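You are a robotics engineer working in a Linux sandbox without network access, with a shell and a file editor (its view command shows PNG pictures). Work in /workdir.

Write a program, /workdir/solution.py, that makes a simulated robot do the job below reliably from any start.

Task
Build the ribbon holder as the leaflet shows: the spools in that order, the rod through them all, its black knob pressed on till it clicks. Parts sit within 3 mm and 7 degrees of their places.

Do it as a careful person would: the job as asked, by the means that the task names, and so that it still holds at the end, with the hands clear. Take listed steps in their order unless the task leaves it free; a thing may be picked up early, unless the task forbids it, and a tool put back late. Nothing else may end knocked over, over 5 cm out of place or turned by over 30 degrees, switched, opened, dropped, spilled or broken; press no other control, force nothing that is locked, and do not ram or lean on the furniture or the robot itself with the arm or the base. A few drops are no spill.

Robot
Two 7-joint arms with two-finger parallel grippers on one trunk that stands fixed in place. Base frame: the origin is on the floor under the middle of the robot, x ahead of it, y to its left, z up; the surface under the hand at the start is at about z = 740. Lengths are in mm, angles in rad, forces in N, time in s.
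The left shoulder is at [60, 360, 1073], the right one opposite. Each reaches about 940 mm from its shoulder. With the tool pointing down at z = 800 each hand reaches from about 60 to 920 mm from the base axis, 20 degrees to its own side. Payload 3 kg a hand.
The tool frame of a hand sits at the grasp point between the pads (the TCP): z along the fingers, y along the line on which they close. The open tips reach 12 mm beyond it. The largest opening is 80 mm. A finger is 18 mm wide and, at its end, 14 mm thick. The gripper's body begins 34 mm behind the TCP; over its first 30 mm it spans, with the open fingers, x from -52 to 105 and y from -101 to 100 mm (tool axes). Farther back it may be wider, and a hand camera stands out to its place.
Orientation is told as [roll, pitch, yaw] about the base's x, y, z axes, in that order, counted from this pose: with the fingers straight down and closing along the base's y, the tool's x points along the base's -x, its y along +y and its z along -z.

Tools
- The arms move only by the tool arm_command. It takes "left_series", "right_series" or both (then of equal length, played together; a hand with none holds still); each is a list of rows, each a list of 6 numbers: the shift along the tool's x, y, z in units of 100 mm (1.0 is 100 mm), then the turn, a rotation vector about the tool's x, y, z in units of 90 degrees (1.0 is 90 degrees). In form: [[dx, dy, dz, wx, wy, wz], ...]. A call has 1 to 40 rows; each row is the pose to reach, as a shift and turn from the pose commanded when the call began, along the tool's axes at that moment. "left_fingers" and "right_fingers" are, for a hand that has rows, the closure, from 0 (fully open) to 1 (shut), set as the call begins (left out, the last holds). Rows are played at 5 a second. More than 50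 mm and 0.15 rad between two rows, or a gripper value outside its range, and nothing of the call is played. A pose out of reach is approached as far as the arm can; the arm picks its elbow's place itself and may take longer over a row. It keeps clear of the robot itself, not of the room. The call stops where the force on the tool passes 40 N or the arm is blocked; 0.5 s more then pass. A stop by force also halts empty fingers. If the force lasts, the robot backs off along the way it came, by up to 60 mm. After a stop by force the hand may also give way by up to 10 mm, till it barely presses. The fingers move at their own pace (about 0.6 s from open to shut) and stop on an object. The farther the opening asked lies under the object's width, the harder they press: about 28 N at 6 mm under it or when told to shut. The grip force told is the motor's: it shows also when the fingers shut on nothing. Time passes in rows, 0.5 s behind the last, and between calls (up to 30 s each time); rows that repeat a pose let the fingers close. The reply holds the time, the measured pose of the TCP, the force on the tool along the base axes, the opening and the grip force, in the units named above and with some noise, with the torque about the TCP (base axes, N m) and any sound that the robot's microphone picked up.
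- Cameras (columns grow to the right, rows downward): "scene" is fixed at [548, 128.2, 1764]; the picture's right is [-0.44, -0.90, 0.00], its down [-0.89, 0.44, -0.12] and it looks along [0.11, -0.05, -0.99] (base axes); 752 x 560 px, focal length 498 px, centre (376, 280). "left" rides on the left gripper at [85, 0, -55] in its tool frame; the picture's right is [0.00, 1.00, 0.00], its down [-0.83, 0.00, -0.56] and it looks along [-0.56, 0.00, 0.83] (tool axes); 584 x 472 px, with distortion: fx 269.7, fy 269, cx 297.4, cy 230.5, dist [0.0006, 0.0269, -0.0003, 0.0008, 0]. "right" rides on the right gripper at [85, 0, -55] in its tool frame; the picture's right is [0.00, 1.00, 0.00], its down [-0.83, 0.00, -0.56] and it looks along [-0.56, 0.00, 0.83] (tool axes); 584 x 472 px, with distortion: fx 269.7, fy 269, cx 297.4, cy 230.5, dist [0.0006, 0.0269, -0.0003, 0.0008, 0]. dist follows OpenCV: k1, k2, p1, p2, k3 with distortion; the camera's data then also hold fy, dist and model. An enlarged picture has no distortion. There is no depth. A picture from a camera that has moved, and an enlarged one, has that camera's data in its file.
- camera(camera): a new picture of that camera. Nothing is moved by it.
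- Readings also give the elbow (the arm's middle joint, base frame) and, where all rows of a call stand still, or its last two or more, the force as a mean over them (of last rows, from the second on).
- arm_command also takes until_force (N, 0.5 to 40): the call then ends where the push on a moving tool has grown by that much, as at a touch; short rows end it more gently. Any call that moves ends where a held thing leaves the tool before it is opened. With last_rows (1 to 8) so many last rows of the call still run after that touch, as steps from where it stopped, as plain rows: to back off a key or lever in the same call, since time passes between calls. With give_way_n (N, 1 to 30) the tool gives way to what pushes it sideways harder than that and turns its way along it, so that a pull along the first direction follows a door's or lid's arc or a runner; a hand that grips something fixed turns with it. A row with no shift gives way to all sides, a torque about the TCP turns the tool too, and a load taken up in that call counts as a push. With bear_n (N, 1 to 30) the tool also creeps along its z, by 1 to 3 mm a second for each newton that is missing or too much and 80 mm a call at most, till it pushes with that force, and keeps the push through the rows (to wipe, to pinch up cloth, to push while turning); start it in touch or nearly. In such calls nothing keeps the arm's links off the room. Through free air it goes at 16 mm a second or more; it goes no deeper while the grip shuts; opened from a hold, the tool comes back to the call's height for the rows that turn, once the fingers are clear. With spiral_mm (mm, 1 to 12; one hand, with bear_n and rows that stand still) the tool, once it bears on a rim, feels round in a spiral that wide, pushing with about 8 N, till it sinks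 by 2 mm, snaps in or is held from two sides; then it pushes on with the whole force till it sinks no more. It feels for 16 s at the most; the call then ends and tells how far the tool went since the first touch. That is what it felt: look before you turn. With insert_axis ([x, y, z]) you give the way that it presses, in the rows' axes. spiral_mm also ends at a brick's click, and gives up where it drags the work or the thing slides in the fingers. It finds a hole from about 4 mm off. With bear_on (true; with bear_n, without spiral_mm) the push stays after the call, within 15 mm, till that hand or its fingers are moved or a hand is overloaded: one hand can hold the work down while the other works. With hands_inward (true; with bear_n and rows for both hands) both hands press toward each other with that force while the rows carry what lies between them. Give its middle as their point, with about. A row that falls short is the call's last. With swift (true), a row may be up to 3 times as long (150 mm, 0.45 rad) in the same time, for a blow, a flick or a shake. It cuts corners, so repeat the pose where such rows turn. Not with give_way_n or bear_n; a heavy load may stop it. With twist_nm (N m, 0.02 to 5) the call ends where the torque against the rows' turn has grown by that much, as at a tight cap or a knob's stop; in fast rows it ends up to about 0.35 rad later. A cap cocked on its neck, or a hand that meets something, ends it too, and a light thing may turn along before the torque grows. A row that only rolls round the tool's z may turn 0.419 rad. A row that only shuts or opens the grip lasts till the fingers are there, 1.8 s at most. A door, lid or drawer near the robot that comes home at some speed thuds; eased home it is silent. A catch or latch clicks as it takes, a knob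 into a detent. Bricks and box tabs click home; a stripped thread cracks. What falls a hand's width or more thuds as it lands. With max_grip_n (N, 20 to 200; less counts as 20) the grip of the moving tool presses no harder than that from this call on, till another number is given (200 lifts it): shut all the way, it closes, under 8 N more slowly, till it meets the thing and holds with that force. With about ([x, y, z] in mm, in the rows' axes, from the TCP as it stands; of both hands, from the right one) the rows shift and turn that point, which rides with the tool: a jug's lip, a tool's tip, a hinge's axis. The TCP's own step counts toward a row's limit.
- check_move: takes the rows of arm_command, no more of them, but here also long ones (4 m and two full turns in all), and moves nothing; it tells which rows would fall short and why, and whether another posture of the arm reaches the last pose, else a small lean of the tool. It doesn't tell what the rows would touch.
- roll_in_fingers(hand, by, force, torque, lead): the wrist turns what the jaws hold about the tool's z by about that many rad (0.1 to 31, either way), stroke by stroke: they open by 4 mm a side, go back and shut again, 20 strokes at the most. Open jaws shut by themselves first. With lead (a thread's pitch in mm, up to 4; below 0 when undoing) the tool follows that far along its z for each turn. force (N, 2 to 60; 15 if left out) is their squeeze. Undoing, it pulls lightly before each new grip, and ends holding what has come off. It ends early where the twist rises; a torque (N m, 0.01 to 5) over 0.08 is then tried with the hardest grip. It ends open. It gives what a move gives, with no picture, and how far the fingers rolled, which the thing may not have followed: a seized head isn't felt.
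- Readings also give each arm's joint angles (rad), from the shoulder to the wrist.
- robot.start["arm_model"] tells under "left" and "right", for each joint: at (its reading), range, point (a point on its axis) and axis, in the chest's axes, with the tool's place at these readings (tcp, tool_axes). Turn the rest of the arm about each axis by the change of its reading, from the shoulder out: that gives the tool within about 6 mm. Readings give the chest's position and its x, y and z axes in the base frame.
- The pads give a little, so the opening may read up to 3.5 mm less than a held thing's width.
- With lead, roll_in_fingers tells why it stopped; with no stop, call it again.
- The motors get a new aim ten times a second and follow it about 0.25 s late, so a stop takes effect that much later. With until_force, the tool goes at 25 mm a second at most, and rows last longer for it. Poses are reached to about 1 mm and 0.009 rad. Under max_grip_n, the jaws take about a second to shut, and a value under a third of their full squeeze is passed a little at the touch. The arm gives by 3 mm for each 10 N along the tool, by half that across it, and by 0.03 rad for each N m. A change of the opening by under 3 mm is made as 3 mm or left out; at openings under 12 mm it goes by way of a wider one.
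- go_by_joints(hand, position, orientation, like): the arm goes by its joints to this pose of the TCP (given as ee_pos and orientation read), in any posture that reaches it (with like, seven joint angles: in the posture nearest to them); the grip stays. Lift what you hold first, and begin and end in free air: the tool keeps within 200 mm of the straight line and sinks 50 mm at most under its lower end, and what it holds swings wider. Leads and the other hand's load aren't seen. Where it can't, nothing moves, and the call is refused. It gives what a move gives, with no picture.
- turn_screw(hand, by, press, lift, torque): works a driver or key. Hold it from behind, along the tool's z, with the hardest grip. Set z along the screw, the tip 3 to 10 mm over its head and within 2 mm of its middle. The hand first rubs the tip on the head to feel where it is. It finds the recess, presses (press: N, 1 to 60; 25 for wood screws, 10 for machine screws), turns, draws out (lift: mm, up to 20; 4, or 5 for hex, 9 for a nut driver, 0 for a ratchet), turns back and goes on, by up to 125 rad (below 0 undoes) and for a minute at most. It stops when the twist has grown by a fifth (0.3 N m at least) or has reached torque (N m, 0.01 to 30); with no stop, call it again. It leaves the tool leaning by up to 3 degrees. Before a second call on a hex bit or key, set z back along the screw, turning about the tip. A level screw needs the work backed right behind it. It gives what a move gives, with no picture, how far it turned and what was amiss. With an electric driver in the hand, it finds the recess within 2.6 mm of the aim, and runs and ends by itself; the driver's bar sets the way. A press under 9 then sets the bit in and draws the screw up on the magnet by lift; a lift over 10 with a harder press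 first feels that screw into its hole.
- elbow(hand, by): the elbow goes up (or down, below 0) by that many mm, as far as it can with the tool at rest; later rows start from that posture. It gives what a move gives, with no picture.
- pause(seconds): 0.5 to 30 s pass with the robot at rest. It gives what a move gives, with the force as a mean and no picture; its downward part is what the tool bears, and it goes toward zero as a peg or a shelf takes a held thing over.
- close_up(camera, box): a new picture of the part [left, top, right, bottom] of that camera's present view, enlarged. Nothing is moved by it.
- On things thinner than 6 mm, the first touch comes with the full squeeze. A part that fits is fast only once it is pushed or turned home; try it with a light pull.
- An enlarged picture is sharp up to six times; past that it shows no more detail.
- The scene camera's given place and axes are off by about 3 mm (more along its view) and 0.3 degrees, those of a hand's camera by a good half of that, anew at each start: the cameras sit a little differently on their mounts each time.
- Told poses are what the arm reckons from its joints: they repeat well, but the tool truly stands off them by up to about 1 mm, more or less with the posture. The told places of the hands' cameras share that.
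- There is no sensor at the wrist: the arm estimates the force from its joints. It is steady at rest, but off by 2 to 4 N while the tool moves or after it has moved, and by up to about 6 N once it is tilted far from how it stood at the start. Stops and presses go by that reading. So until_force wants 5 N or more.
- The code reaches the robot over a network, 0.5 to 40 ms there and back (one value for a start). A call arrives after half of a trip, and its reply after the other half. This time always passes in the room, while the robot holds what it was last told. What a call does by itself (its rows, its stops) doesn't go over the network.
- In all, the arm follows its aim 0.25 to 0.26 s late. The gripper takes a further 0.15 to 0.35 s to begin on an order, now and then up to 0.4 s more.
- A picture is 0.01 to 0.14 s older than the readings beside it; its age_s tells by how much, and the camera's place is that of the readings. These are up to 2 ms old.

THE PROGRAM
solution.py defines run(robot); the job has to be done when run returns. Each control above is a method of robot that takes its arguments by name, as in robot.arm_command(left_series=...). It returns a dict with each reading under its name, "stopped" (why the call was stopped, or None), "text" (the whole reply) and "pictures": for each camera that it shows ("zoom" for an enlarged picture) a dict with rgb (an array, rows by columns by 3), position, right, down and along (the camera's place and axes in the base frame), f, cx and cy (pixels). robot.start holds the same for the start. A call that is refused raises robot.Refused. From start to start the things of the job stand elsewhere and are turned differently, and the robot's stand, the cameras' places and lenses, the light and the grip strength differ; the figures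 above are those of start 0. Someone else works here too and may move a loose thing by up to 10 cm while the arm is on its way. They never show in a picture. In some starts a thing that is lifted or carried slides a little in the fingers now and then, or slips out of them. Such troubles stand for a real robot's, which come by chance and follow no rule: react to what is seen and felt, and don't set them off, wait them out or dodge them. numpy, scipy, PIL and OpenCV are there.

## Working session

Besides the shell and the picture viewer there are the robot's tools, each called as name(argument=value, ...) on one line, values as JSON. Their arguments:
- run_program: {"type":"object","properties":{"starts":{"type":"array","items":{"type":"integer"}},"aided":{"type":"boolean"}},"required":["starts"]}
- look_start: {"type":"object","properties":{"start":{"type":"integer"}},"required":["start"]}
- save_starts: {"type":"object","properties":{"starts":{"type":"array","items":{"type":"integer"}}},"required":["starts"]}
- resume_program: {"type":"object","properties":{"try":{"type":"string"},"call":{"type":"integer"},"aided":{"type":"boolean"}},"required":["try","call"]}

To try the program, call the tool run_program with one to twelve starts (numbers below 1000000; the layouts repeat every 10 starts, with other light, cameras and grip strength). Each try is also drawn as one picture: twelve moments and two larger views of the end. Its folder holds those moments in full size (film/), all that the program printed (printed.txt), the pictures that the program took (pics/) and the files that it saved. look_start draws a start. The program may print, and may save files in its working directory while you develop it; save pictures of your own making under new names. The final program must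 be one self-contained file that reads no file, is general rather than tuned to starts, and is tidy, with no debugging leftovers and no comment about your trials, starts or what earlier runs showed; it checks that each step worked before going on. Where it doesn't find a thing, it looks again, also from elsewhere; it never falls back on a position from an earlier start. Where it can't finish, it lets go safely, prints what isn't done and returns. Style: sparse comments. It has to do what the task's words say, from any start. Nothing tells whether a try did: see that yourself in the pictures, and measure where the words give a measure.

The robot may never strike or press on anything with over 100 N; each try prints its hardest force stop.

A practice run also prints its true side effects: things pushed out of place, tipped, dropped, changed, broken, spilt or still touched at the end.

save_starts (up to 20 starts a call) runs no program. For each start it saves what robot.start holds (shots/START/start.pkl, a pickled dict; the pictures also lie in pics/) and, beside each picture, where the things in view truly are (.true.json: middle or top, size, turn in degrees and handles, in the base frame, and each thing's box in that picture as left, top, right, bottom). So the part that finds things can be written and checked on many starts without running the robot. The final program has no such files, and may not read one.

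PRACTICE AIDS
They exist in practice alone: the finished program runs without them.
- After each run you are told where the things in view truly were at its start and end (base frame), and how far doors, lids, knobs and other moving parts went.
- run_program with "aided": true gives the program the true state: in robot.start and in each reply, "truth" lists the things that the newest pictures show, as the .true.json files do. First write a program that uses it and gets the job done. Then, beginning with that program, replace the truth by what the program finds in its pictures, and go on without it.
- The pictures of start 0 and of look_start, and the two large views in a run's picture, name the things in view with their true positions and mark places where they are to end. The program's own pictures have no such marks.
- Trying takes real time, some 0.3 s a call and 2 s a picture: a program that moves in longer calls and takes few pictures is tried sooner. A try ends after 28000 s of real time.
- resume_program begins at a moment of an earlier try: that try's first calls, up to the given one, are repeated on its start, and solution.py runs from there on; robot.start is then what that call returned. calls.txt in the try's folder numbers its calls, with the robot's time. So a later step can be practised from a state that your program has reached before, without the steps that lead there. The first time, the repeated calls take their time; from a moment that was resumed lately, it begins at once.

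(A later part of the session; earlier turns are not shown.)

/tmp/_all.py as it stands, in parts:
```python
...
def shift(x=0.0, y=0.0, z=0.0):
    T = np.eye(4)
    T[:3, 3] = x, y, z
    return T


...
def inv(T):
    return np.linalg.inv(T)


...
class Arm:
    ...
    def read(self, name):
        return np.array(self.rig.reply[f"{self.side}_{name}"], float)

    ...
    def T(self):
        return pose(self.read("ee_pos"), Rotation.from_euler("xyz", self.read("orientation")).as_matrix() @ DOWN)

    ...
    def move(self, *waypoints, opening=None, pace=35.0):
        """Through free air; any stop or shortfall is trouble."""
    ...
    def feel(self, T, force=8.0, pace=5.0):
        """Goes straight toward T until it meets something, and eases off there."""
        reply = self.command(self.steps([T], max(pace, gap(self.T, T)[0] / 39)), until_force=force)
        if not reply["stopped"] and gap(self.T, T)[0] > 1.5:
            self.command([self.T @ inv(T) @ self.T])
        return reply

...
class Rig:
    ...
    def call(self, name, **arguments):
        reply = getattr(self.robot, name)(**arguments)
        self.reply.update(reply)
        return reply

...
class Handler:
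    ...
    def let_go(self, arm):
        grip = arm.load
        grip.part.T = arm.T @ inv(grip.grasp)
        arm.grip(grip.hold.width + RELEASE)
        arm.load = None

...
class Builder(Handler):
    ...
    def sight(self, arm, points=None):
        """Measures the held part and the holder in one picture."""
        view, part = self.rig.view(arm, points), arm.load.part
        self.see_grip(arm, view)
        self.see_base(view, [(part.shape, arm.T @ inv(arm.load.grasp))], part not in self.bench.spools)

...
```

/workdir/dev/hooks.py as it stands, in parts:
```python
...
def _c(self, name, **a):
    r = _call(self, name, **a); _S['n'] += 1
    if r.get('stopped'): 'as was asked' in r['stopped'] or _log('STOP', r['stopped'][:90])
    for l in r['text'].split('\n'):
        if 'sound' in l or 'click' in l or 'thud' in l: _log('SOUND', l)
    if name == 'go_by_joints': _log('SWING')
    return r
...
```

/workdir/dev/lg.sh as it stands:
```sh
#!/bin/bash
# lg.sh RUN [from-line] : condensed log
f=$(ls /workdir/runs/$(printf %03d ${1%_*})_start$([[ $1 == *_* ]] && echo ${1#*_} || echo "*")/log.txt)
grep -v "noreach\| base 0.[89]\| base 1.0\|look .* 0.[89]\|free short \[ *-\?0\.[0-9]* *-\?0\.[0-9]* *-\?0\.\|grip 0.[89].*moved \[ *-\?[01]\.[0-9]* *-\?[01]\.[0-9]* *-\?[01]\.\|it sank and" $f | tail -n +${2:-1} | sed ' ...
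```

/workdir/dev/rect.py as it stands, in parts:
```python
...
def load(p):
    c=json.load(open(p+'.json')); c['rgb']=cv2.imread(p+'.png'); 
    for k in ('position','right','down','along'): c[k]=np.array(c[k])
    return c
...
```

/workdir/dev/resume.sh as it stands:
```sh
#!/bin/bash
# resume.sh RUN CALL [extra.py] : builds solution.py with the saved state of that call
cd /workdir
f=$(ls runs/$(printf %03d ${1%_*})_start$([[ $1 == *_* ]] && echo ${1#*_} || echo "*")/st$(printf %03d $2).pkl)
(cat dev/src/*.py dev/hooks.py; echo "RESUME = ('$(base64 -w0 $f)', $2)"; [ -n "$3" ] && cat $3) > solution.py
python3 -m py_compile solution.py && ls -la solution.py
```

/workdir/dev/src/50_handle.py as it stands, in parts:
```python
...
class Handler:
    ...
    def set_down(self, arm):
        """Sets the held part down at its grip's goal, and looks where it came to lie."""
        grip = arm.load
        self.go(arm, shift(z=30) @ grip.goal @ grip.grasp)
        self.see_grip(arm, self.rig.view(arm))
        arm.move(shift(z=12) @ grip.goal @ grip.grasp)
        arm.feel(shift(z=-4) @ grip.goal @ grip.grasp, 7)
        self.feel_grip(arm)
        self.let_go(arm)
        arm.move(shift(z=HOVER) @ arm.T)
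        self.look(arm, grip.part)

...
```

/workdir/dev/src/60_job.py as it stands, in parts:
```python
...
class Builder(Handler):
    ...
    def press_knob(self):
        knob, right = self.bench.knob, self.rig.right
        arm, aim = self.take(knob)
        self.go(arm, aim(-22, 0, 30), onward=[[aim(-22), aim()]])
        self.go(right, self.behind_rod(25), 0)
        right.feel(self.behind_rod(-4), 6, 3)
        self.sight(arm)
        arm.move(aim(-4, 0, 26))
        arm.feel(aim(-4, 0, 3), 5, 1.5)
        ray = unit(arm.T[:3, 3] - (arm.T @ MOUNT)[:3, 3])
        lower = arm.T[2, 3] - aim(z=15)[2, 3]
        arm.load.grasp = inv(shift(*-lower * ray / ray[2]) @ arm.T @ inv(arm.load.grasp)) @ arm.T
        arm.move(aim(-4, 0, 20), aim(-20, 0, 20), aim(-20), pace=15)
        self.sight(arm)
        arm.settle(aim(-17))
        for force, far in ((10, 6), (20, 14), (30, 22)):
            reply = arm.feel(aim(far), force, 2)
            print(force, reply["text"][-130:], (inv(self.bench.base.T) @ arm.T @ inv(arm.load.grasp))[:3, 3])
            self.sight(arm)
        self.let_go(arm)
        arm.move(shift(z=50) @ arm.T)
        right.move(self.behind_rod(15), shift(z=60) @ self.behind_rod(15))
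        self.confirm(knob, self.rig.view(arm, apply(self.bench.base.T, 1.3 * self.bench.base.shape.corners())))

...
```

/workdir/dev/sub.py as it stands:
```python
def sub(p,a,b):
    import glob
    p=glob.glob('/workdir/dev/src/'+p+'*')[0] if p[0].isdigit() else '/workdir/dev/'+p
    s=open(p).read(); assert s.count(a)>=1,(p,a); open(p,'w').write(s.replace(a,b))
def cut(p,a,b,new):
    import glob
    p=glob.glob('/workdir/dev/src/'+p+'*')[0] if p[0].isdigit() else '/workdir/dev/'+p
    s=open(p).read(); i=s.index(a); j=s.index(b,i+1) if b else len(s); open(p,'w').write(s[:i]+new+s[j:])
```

```bash
cd /workdir && cat dev/dbg.py; ls; ls runs* 2>/dev/null | tail -30; dev/lg.sh 26; nproc; free -g
```

```text
import os, glob, json, pickle, sys, time
_src=''.join(open(f).read() for f in sorted(glob.glob('/workdir/dev/src/*.py')))
open('/tmp/_all.py','w').write(_src)
exec(compile(_src,'/tmp/_all.py','exec'))
np.set_printoptions(precision=2,suppress=True,linewidth=160)
def loadpic(p):
    c=json.load(open(p+'.json')); c['rgb']=cv2.imread(p+'.png')[...,::-1].copy(); return c
def runview(run,n):
    d=glob.glob(f'/workdir/runs/{run:03d}_*')[0]
    p=glob.glob(f'{d}/pics/{n:03d}_*.png')[0][:-4]; c=loadpic(p)
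    cam='scene' if c['position'][2]>1500 else ('left' if run==5 else 'right')
    return View(c,camera_pose(c),white_of(loadpic(f'{d}/pics/000_{cam}')['rgb']))
def draw(view,items,others=(),scale=1,gamma=.7):
    im=(255*(view.rgb[...,::-1]/255)**gamma).astype(np.uint8); im=cv2.resize(im,None,fx=scale,fy=scale,interpolation=cv2.INTER_CUBIC)
    for shape,T in items:
        P,N,o=shape.contour(apply(inv(T),view.eye)); P=apply(T,P)
        if not len(P): continue
        k=view.sees(P,others)
        for uv,oo in zip((view.project(P[k])+.5)*scale-.5,o[k]):
            cv2.circle(im,(int(uv[0]*16),int(uv[1]*16)),16,(255,0,255) if oo else (255,255,0),-1,cv2.LINE_AA,4)
    return im
def sheet(ims,cols,path='/tmp/a.png',sc=1):
    ims=[cv2.resize(i,None,fx=sc,fy=sc,interpolation=cv2.INTER_AREA) for i in ims]
    h=max(i.shape[0] for i in ims); w=max(i.shape[1] for i in ims)
    W=np.zeros((h*((len(ims)+cols-1)//cols),w*cols,3),np.uint8)
    for k,i in enumerate(ims): W[k//cols*h:k//cols*h+i.shape[0],k%cols*w:k%cols*w+i.shape[1]]=i
    cv2.imwrite(path,W)
def pp(T): return '%s %s'%(T[:3,3],Rotation.from_matrix(T[:3,:3]).as_euler('xyz',degrees=True))
def truthT(t,kind):
    c=np.array(t['centre'])
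    return c
KIND={'ribbon holder base':'base','end panel':'panel','spool rod':'rod','top rail':'rail','rod knob':'knob','holder parts board':'parts board','reel board':'reel board','satin ribbon spool':'spool'}
def shotview(n):
    c=loadpic(f'/workdir/shots/{n}/pics/000_scene'); st=pickle.load(open(f'/workdir/shots/{n}/start.pkl','rb'))
    class R: start=st
    rig=Rig(R)
    return View(c,camera_pose(c),white_of(c['rgb']),rig.left.blockers()+rig.right.blockers()), json.load(open(f'/workdir/shots/{n}/pics/000_scene.true.json'))['things'],rig
class FakeRig(Rig):
    def view(self,arm=None,points=None): return self.v
def shotbench(n):
    v,tr,rig=shotview(n); rig.__class__=FakeRig; rig.v=v
    b=Bench(rig); miss=b.survey(v); return b,v,tr,miss
def loadstate(run,n):
    import gzip
    st=pickle.load(gzip.open(rundir(run)+f'/st{n:03d}.pkl'))
    class R: start=st['start']
    rig=Rig(R); b=Bench(rig); B=Builder(rig,b)
    for p,(T,built,place) in zip(b.boards+b.parts,st['parts']): p.T,p.built,p.place=T,built,place
    b.top,b.clutter,b.ground,B.site=st['top'],st['clutter'],st['ground'],st['site']
    for a,(m,w) in zip(rig.arms,st['arms']): a.mount,a.white=m,w
    rig.scene_T,rig.scene_white=st['scene']
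    return B,b,rig
def ft(T): return '%d,%d,%d y%d t%d'%(*T[:3,3],wrap(heading(T[:3,1])-90),tilt_of(T))
def desc(g): return '%s%.1f(%s > %s)'%(g.arm.side[0],g.cost,ft(g.source@g.grasp),ft(g.goal@g.grasp))

def rundir(run):
    a,_,b=str(run).partition('_'); return glob.glob('/workdir/runs/%03d_start%s'%(int(a),b or '*'))[0]
def handview(run,n,rig,cam=None):
    """the picture taken at call n"""
    d=rundir(run); L=open(d+'/calls.txt').read().split('\n')
    k=sum(l.split()[-1] in('camera','close_up') for l in L[:n] if l); fs=[f for f in sorted(glob.glob(d+'/pics/*.json'),key=lambda f:int(os.path.basename(f).split('_')[0])) if not os.path.basename(f).startswith('000')]
    tot=sum(l.split()[-1] in('camera','close_up') for l in L if l); c=loadpic(fs[k-1-(tot-len(fs))][:-5]); T=camera_pose(c)
    if T[2,3]>1500: return View(c,rig.scene_T,rig.scene_white)
    a=getattr(rig,cam); return View(c,T@inv(MOUNT)@a.mount,a.white)
__pycache__
dev
pics
runs
shots
solution.py
start0
002_start0
003_start0
004_start0
005_start0
006_start12
006_start4
006_start7
006_start8
007_start0
008_start0
009_start0
010_start0
011_start0
012_start0
013_start0
014_start0
015_start0
016_start0
017_start0
018_start0
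019_start0
020_start0
021_start0
022_start0
023_start0
024_start0
025_start10
025_start2
025_start3
026_start10
329 == press_knob wall 660
337 feel left free short [ 0.3 1. -0.3] F [0.1 0.3 1. ]
339 picked knob left c6.8 [895.4 101.5 757. ] y-15.1 t-32.0 -> [653.8 168.4 779.4] y109.6 t58.0 w21.4
347 feel left hit short [ 0.1 -0.2 10.8] F [-0.2 -0.2 2.2]
349 grip 0.75 [648.3 181.8 777. ] moved [-0.2 0.4 -0.2] [ 2.6 0.9 -0. ]
353 feel left hit short [-1.9 6.1 -0.3] F [-1.3 0.9 -0.9]
356 feel left free short [-2.9 10.7 -0.3] F [-7.3 14.6 1.4]
359 feel left free short [-1.4 13.5 0.5] F [-9.1 22.7 2.3]
360 grip 0.72 [665.7 146.6 784.4] moved [ 0.3 -0.4 0.2] [-0.8 -0.3 -0. ]
364 check knob 0.84 [660.9 151.5 776.6] moved [ 0.5 0.4 -1.2] [-0.4 -0.1 0.3]
364 == lower top rail wall 779
374 picked top rail right c1.7 [ 722.8 -198. 764.3] y-0.7 t20.2 -> [694.5 55.9 845.3] y-70.2 t20.0 w33.3
385 feel right free short [0.5 0.9 6.4] F [-1.1 -1.5 9.6]
389 check rail 0.95 [693.8 58.2 831.9] moved [ 0.5 0.5 -0.2] [-0.9 0.5 -0.1]
391 END wall 840
2
               total        used        free      shared  buff/cache   available
Mem:               3           0           3           0           0           3
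Swap:              0           0           0
```

```bash
cd /workdir && ls runs/026_start10 runs/026_start10/film | head -70; cat runs/026_start10/printed.txt; ls pics | head; ls shots; cat dev/mont.py
```

```text
runs/026_start10:
calls.txt
f335.jpg
f345.jpg
f349.jpg
f354.jpg
f357.jpg
f360.jpg
f364.jpg
f370.jpg
f377.jpg
f380.jpg
f386.jpg
f389.jpg
film
film.png
log.txt
pics
printed.txt
solution.py
st329.pkl
st364.pkl

runs/026_start10/film:
00_0s.png
01_26s.png
02_50s.png
03_76s.png
04_101s.png
05_134s.png
06_164s.png
07_221s.png
08_278s.png
09_348s.png
10_436s.png
11_535s.png
10 the force on the tool changed by as much as was asked; the commanded pose now lies on the row's line, as far along as the tool got [-100.9    0.3   26.7]
20 [4.712, -1.396]
chest position: [-0.1, -0.1, 1073.0]
chest axes: [[1.0, 0.0, 0.0001], [0.0, 1.0, -0.0001], [-0.0001, 0.0001, 1.0]] [-97.5   0.9  26.8]
30 96]
chest position: [-0.1, -0.1, 1073.0]
chest axes: [[1.0, 0.0, 0.0001], [0.0, 1.0, -0.0001], [-0.0001, 0.0001, 1.0]]
heard: snap [-91.7   3.3  27.4]
0
1
10
11
12
13
14
15
16
17
18
19
2
3
4
5
6
7
8
9
import sys
from PIL import Image, ImageDraw
out=sys.argv[1]; cols=int(sys.argv[2]); sc=float(sys.argv[3]); fs=sys.argv[4:]
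import os
fs=[f for f in fs if os.path.exists(f)]
ims=[Image.open(f).convert('RGB') for f in fs]
import os
fs=[f for f in fs if os.path.exists(f)]
ims=[i.resize((int(i.width*sc),int(i.height*sc)),Image.LANCZOS) for i in ims]
w=max(i.width for i in ims); h=max(i.height for i in ims)
W=Image.new('RGB',(w*cols,h*((len(ims)+cols-1)//cols)))
for k,i in enumerate(ims):
    ImageDraw.Draw(i).text((3,3),'/'.join(fs[k].split('/')[-3::2]) ,fill=(255,0,255))
    W.paste(i,((k%cols)*w,(k//cols)*h))
W.save(out)
```

View /workdir/start0/pics/000_scene.png

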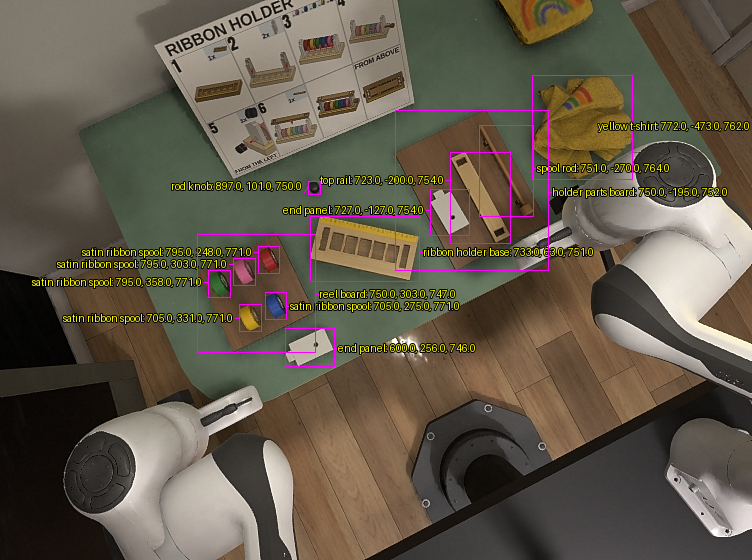

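```bash
cd /workdir && python3 dev/mont.py /tmp/a.png 3 0.75 shots/{1,2,3,4,5,6,7,8,9}/pics/000_scene.png; python3 -c "
import json
t=json.load(open('shots/1/pics/000_scene.true.json'))
for x in t['things']: print(x)
"
```

```text
{'name': 'ribbon holder base', 'centre': [796.0, -159.0, 751.0], 'size': [208.0, 92.0, 22.0], 'yaw': -102.0, 'tilt': 0, 'foot_top_z': [740.0, 762.0], 'box': [299, 222, 420, 277]}
{'name': 'satin ribbon spool', 'centre': [795.0, 48.0, 771.0], 'size': [50.0, 50.0, 22.0], 'yaw': 38.0, 'tilt': 90, 'foot_top_z': [746.0, 796.0], 'box': [231, 257, 251, 288]}
{'name': 'satin ribbon spool', 'centre': [705.0, 131.0, 771.0], 'size': [50.0, 50.0, 22.0], 'yaw': 38.0, 'tilt': 90, 'foot_top_z': [746.0, 796.0], 'box': [190, 318, 212, 350]}
{'name': 'satin ribbon spool', 'centre': [795.0, 158.0, 771.0], 'size': [50.0, 50.0, 22.0], 'yaw': 38.0, 'tilt': 90, 'foot_top_z': [746.0, 796.0], 'box': [166, 271, 189, 302]}
{'name': 'satin ribbon spool', 'centre': [705.0, 75.0, 771.0], 'size': [50.0, 50.0, 22.0], 'yaw': 38.0, 'tilt': 90, 'foot_top_z': [746.0, 796.0], 'box': [223, 311, 245, 343]}
{'name': 'satin ribbon spool', 'centre': [795.0, 103.0, 771.0], 'size': [50.0, 50.0, 22.0], 'yaw': 38.0, 'tilt': 90, 'foot_top_z': [746.0, 796.0], 'box': [198, 264, 220, 295]}
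{'name': 'end panel', 'centre': [935.0, -267.0, 746.0], 'size': [92.0, 48.0, 12.0], 'yaw': -121.0, 'tilt': 0, 'foot_top_z': [740.0, 752.0], 'box': [373, 147, 426, 185]}
{'name': 'end panel', 'centre': [637.0, -177.0, 746.0], 'size': [92.0, 48.0, 12.0], 'yaw': 7.0, 'tilt': 0, 'foot_top_z': [740.0, 752.0], 'box': [370, 309, 412, 366]}
{'name': 'spool rod', 'centre': [730.0, -497.0, 764.0], 'size': [22.0, 22.0, 211.0], 'yaw': -91.0, 'tilt': 90, 'foot_top_z': [751.0, 776.0], 'box': [538, 186, 580, 301]}
{'name': 'top rail', 'centre': [704.0, -383.0, 754.0], 'size': [200.0, 34.0, 12.0], 'yaw': -151.0, 'tilt': 0, 'foot_top_z': [748.0, 760.0], 'box': [450, 224, 544, 321]}
{'name': 'rod knob', 'centre': [633.0, -278.0, 750.0], 'size': [22.0, 22.0, 20.0], 'yaw': -91.0, 'tilt': 0, 'foot_top_z': [740.0, 760.0], 'box': [440, 317, 454, 331]}
{'name': 'reel board', 'centre': [750.0, 103.0, 747.0], 'size': [180.0, 180.0, 15.0], 'yaw': -90.0, 'tilt': 0, 'foot_top_z': [740.0, 755.0], 'box': [157, 247, 278, 370]}
{'name': 'holder parts board', 'centre': [730.0, -421.0, 752.0], 'size': [220.0, 280.0, 24.0], 'yaw': -91.0, 'tilt': 0, 'foot_top_z': [740.0, 764.0], 'box': [434, 170, 595, 344]}
```

View /tmp/a.png

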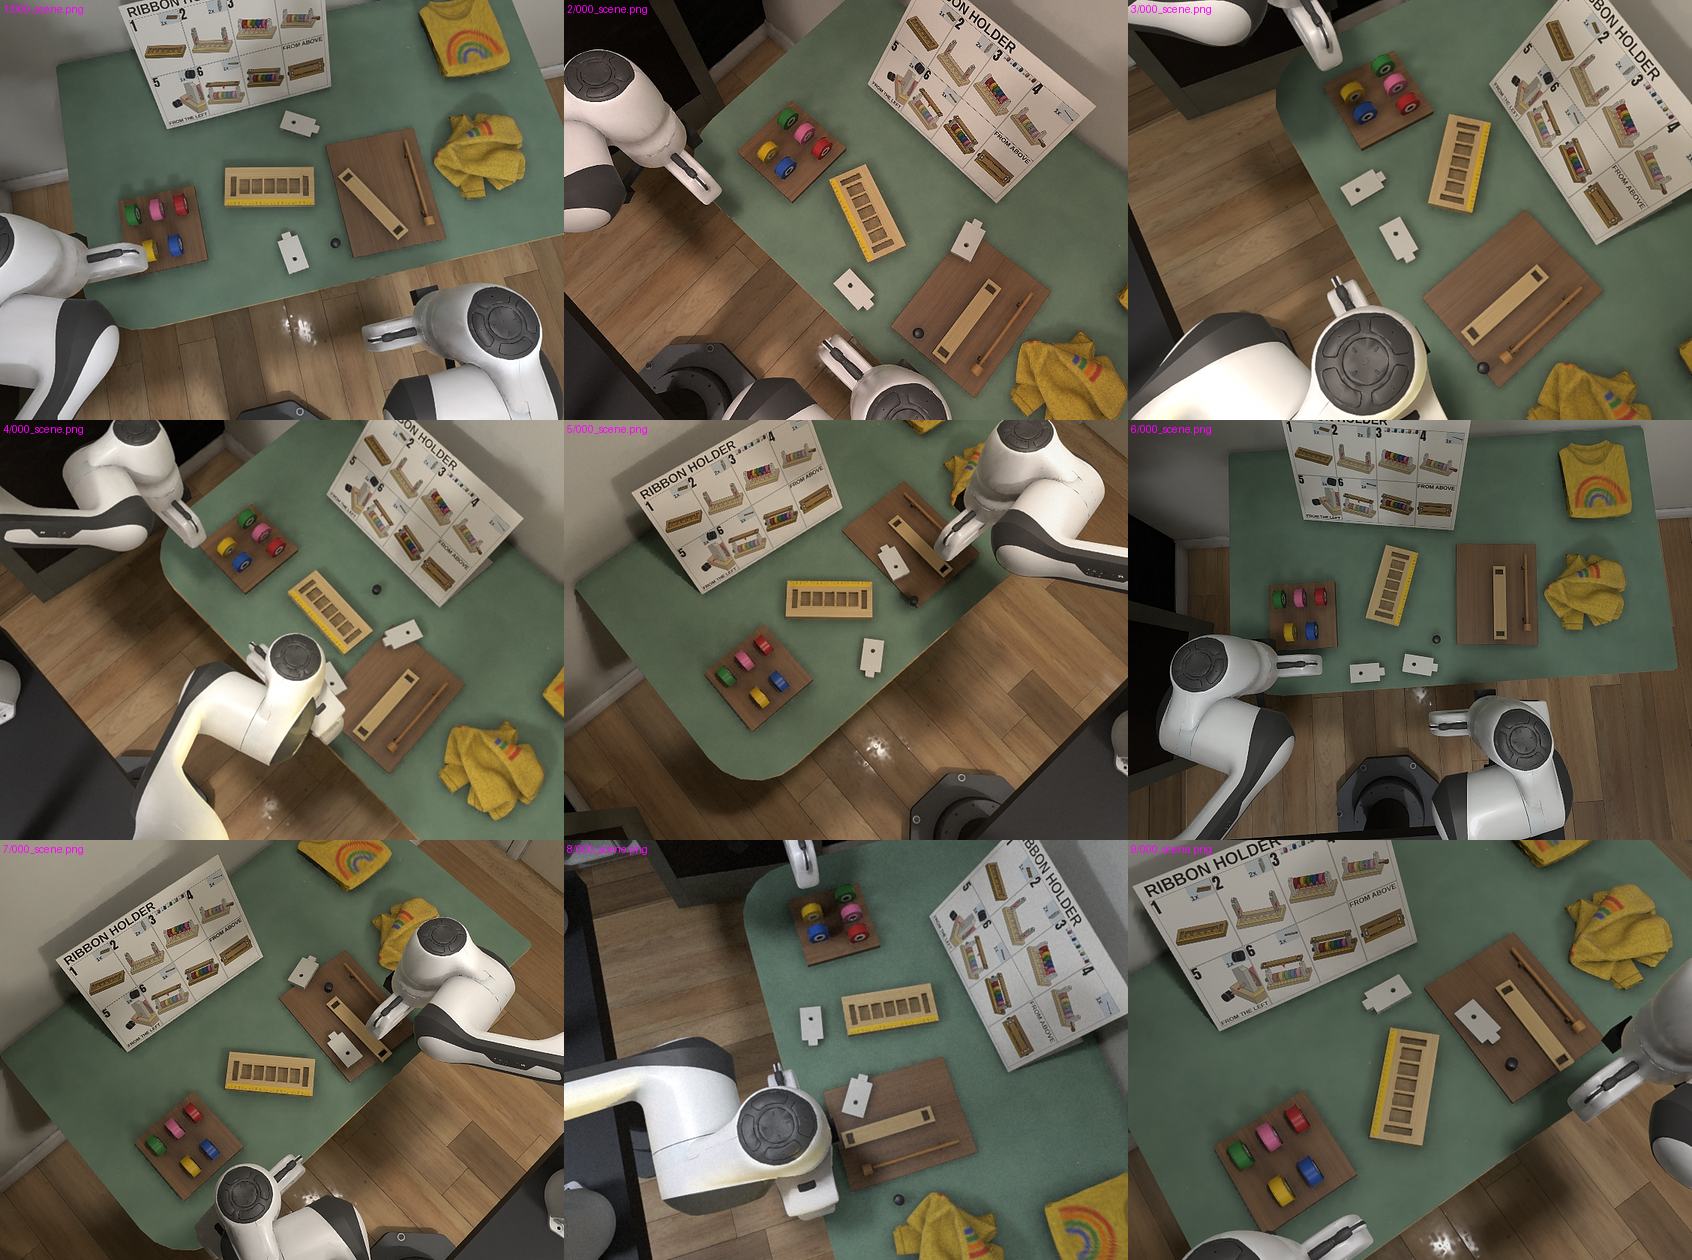

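```bash
cd /workdir && python3 - <<'E'
exec(open('dev/sub.py').read())
cut('60','        for force, far in ((10, 6)','        self.let_go(arm)\n        arm.move(shift(z=50)','''        arm.feel(aim(6), 10, 2)
        print(arm.T[:3,3], right.T[:3,3], (inv(self.bench.base.T) @ arm.T @ inv(arm.load.grasp))[:3, 3])
        for force in (20, 25, 30):
            reply = self.rig.call("arm_command", left_series=[[0] * 6] * 12, right_series=[[0] * 6] * 12, bear_n=force, hands_inward=True)
            print(force, reply["stopped"], reply.get("heard"), [k for k in reply if not k.startswith(("left","right","chest"))], reply["text"][:300])
            print(arm.T[:3,3], right.T[:3,3], arm.read("wrist_force"), right.read("wrist_force"))
        self.sight(arm)
''')
sub('hooks.py',"if 'sound' in l or 'click' in l or 'thud' in l","if 'heard' in l")
E
dev/resume.sh 25_10 329
```

```text
-rw-r--r-- 1 agent agent 2905098 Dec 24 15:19 solution.py
```

resume_program(try="025_start10", call=329)

```text
start 10: the program ran to its end; ended at 594 s after 111 calls; force stops 0; side effects: none; picture: runs/027_start10/film.png
truly, at the start (base frame, mm): ribbon holder base middle [733.0, 63.0, 751.0], turned 51.0 degrees; satin ribbon spool middle [795.0, 248.0, 771.0], turned 38.0 degrees; satin ribbon spool middle [705.0, 331.0, 771.0], turned 38.0 degrees; satin ribbon spool middle [795.0, 358.0, 771.0], turned 38.0 degrees; satin ribbon spool middle [705.0, 275.0, 771.0], turned 38.0 degrees; satin ribbon spool middle [795.0, 303.0, 771.0], turned 38.0 degrees; end panel middle [600.0, 256.0, 746.0], turned 88.0 degrees; end panel middle [727.0, -127.0, 754.0], turned 3.0 degrees; spool rod middle [751.0, -270.0, 764.0], turned -90.0 degrees; top rail middle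 [723.0, -200.0, 754.0], turned 0.0 degrees; rod knob middle [897.0, 101.0, 750.0], turned -15.0 degrees; holder parts board middle [750.0, -195.0, 752.0], turned -90.0 degrees; yellow t-shirt middle [772.0, -473.0, 762.0], its own corners (two of the hem, then the upper outer ends) [[721.0, -480.0, 745.0], [740.0, -471.0, 742.0], [810.0, -530.0, 741.0], [688.0, -395.0, 741.0]], the middle of its top edge [820.0, -429.0, 742.0], 22% lying open; reel board middle [750.0, 303.0, 747.0], turned -90.0 degrees
truly, at the end (base frame, mm): ribbon holder base middle [696.0, 57.0, 751.0], turned -70.0 degrees; satin ribbon spool middle [676.0, 111.0, 778.0], turned 19.0 degrees; satin ribbon spool middle [686.0, 84.0, 778.0], turned 20.0 degrees; satin ribbon spool middle [696.0, 56.0, 778.0], turned 20.0 degrees; satin ribbon spool middle [705.0, 29.0, 778.0], turned 20.0 degrees; satin ribbon spool middle [715.0, 2.0, 778.0], turned 20.0 degrees; end panel middle [668.0, 136.0, 796.0], turned 110.0 degrees; end panel middle [724.0, -23.0, 796.0], turned -70.0 degrees; spool rod middle [697.0, 54.0, 778.0], turned 20.0 degrees; top rail middle [723.0, -198.0, 754.0], turned 0.0 degrees; rod knob middle [662.0, 151.0, 778.0], turned -160.0 degrees
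[653.5 169.1 779.3] [731.7 -47.4 782.8] [-99.5   0.8  27.7]
20 None snap ['stopped', 'text', 'time_s', 'heard', 'pictures'] time_s: 490.5
left_ee_pos: [654.6, 168.9, 778.8]
left_orientation: [0.005, 0.967, 1.925]
left_wrist_force: [-10.1, 18.5, 2.4]
left_mean force: [-9.5, 16.81, 2.25]
left_wrist_torque: [-0.07, -0.22, -0.08]
left_gripper_width: 21.4
left_finger_force: 28.6
left_joint angles: [0.393, 0.714, -0.243, 1.983
[654.6 168.9 778.8] [732.4 -45.4 783.2] [-10.1  18.5   2.4] [  7.3 -17.1  -1.5]
25 None None ['stopped', 'text', 'time_s', 'pictures'] time_s: 493.4
left_ee_pos: [656.2, 167.2, 778.6]
left_orientation: [0.007, 0.963, 1.927]
left_wrist_force: [-13.1, 22.4, 1.4]
left_mean force: [-12.61, 21.82, 1.49]
left_wrist_torque: [-0.13, -0.26, 0.02]
left_gripper_width: 21.4
left_finger_force: 27.7
left_joint angles: [0.394, 0.717, -0.241, 1.97
[656.2 167.2 778.6] [732.7 -43.4 783.8] [-13.1  22.4   1.4] [  8.3 -22.1  -0.6]
30 None None ['stopped', 'text', 'time_s', 'pictures'] time_s: 496.4
left_ee_pos: [657.0, 166.7, 778.6]
left_orientation: [0.007, 0.963, 1.929]
left_wrist_force: [-15.8, 27.7, 3.9]
left_mean force: [-15.55, 27.26, 3.51]
left_wrist_torque: [-0.17, -0.32, -0.04]
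left_gripper_width: 21.4
left_finger_force: 27.9
left_joint angles: [0.393, 0.717, -0.239, 1.9
[657.  166.7 778.6] [732.4 -43.  783.7] [-15.8  27.7   3.9] [ 10.3 -27.    0.1]
the right arm stopped on its way: None
there is no way to take the knob
the knob is never where it is expected
there is no way to take the knob
```

```bash
cd /workdir && dev/lg.sh 27 | head -50; sed -n 345,365p runs/027_start10/calls.txt
```

```text
329 == press_knob wall 4
339 picked knob left c6.8 [896.1 101.2 757.2] y-14.9 t-32.0 -> [653.8 168.6 778.6] y109.6 t58.0 w21.4
344 feel right free short [ 0.1 -0.4 -1.3] F [ 2.1 -0.1 -1. ]
347 feel left hit short [ 0.7 0.1 10.9] F [-0.8 0.1 1.4]
353 feel left hit short [-0.9 4.9 0.8] F [-1.5 0.7 -1.6]
354 SOUND heard: snap
360 TROUBLE in press_knob the right arm stopped on its way: None
360 == recover wall 131
368 search knob
370 find knob [664.4 151. 770.5] [-0.3 0.9 -0. ]
370 == press_knob wall 152
375 find knob [534.9 130.6 751. ] [-0. 1. 0.]
375 look knob 0.32 [547.5 124.5 744.6] moved [ 3.5 2.5 -6.4] [ 8.3 -4.7 7.7]
380 find knob [677.8 160.9 760.7] [-0.4 0.9 0. ]
380 TROUBLE in pick there is no way to take the knob
380 == recover wall 170
385 search knob
387 find knob [664.4 151.1 770.5] [-0.3 0.9 -0. ]
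387 == press_knob wall 184
392 find knob [535. 57.8 751. ] [ 0.2 1. -0. ]
392 look knob 0.77 [538.4 58.4 756.2] moved [-1.6 0.4 5.2] [-18.3 -10.5 -12.4]
396 find knob False False
396 search knob
400 find knob [664.4 151. 770.5] [-0.3 0.9 -0. ]
400 look knob 0.68 [663.8 147.1 770.5] moved [-0.2 -2.9 0. ] [ 3.5 0.1 -11.8]
404 find knob False False
404 search knob
408 find knob [664.4 151.1 770.5] [-0.3 0.9 -0. ]
408 look knob 0.71 [662.8 146.7 770.4] moved [-1.2 -3.3 -0. ] [ 5.8 -0. -4. ]
413 find knob [535.3 58.7 751. ] [ 0.1 1. -0. ]
413 look knob 0.72 [536.2 61.1 757.4] moved [-7.8 1.1 6.4] [-15.8 9.5 -27. ]
417 find knob False False
417 search knob
421 find knob [664.4 151. 770.5] [-0.3 0.9 -0. ]
421 TROUBLE in pick the knob is never where it is expected
421 == recover wall 249
423 == press_knob wall 254
428 find knob [538.3 128.1 755.6] [ 0.1 1. -0.1]
433 find knob [679.5 159.1 760.7] [ 0.3 -1. 0. ]
433 TROUBLE in pick there is no way to take the knob
433 == recover wall 269
438 search knob
440 find knob [664.4 151. 770.5] [-0.3 0.9 -0. ]
440 END wall 281
345 476.3 s camera
346 477.4 s arm_command
347 480.1 s arm_command
348 481.7 s arm_command
349 481.7 s camera
350 482.7 s arm_command
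351 483.5 s arm_command
352 484.2 s arm_command
353 487.6 s arm_command
354 490.5 s arm_command
355 493.4 s arm_command
356 496.4 s arm_command
357 496.4 s camera
358 498.4 s arm_command
359 499.4 s arm_command
360 500.6 s arm_command
361 501.8 s arm_command
362 502.8 s arm_command
363 502.9 s check_move
364 508.4 s arm_command
365 508.5 s check_move
```

```bash
cd /workdir && python3 dev/mont.py /tmp/a.png 3 0.8 runs/027_start10/f{357,375,392,400,408,413}.jpg
```

```text
(no output)
```

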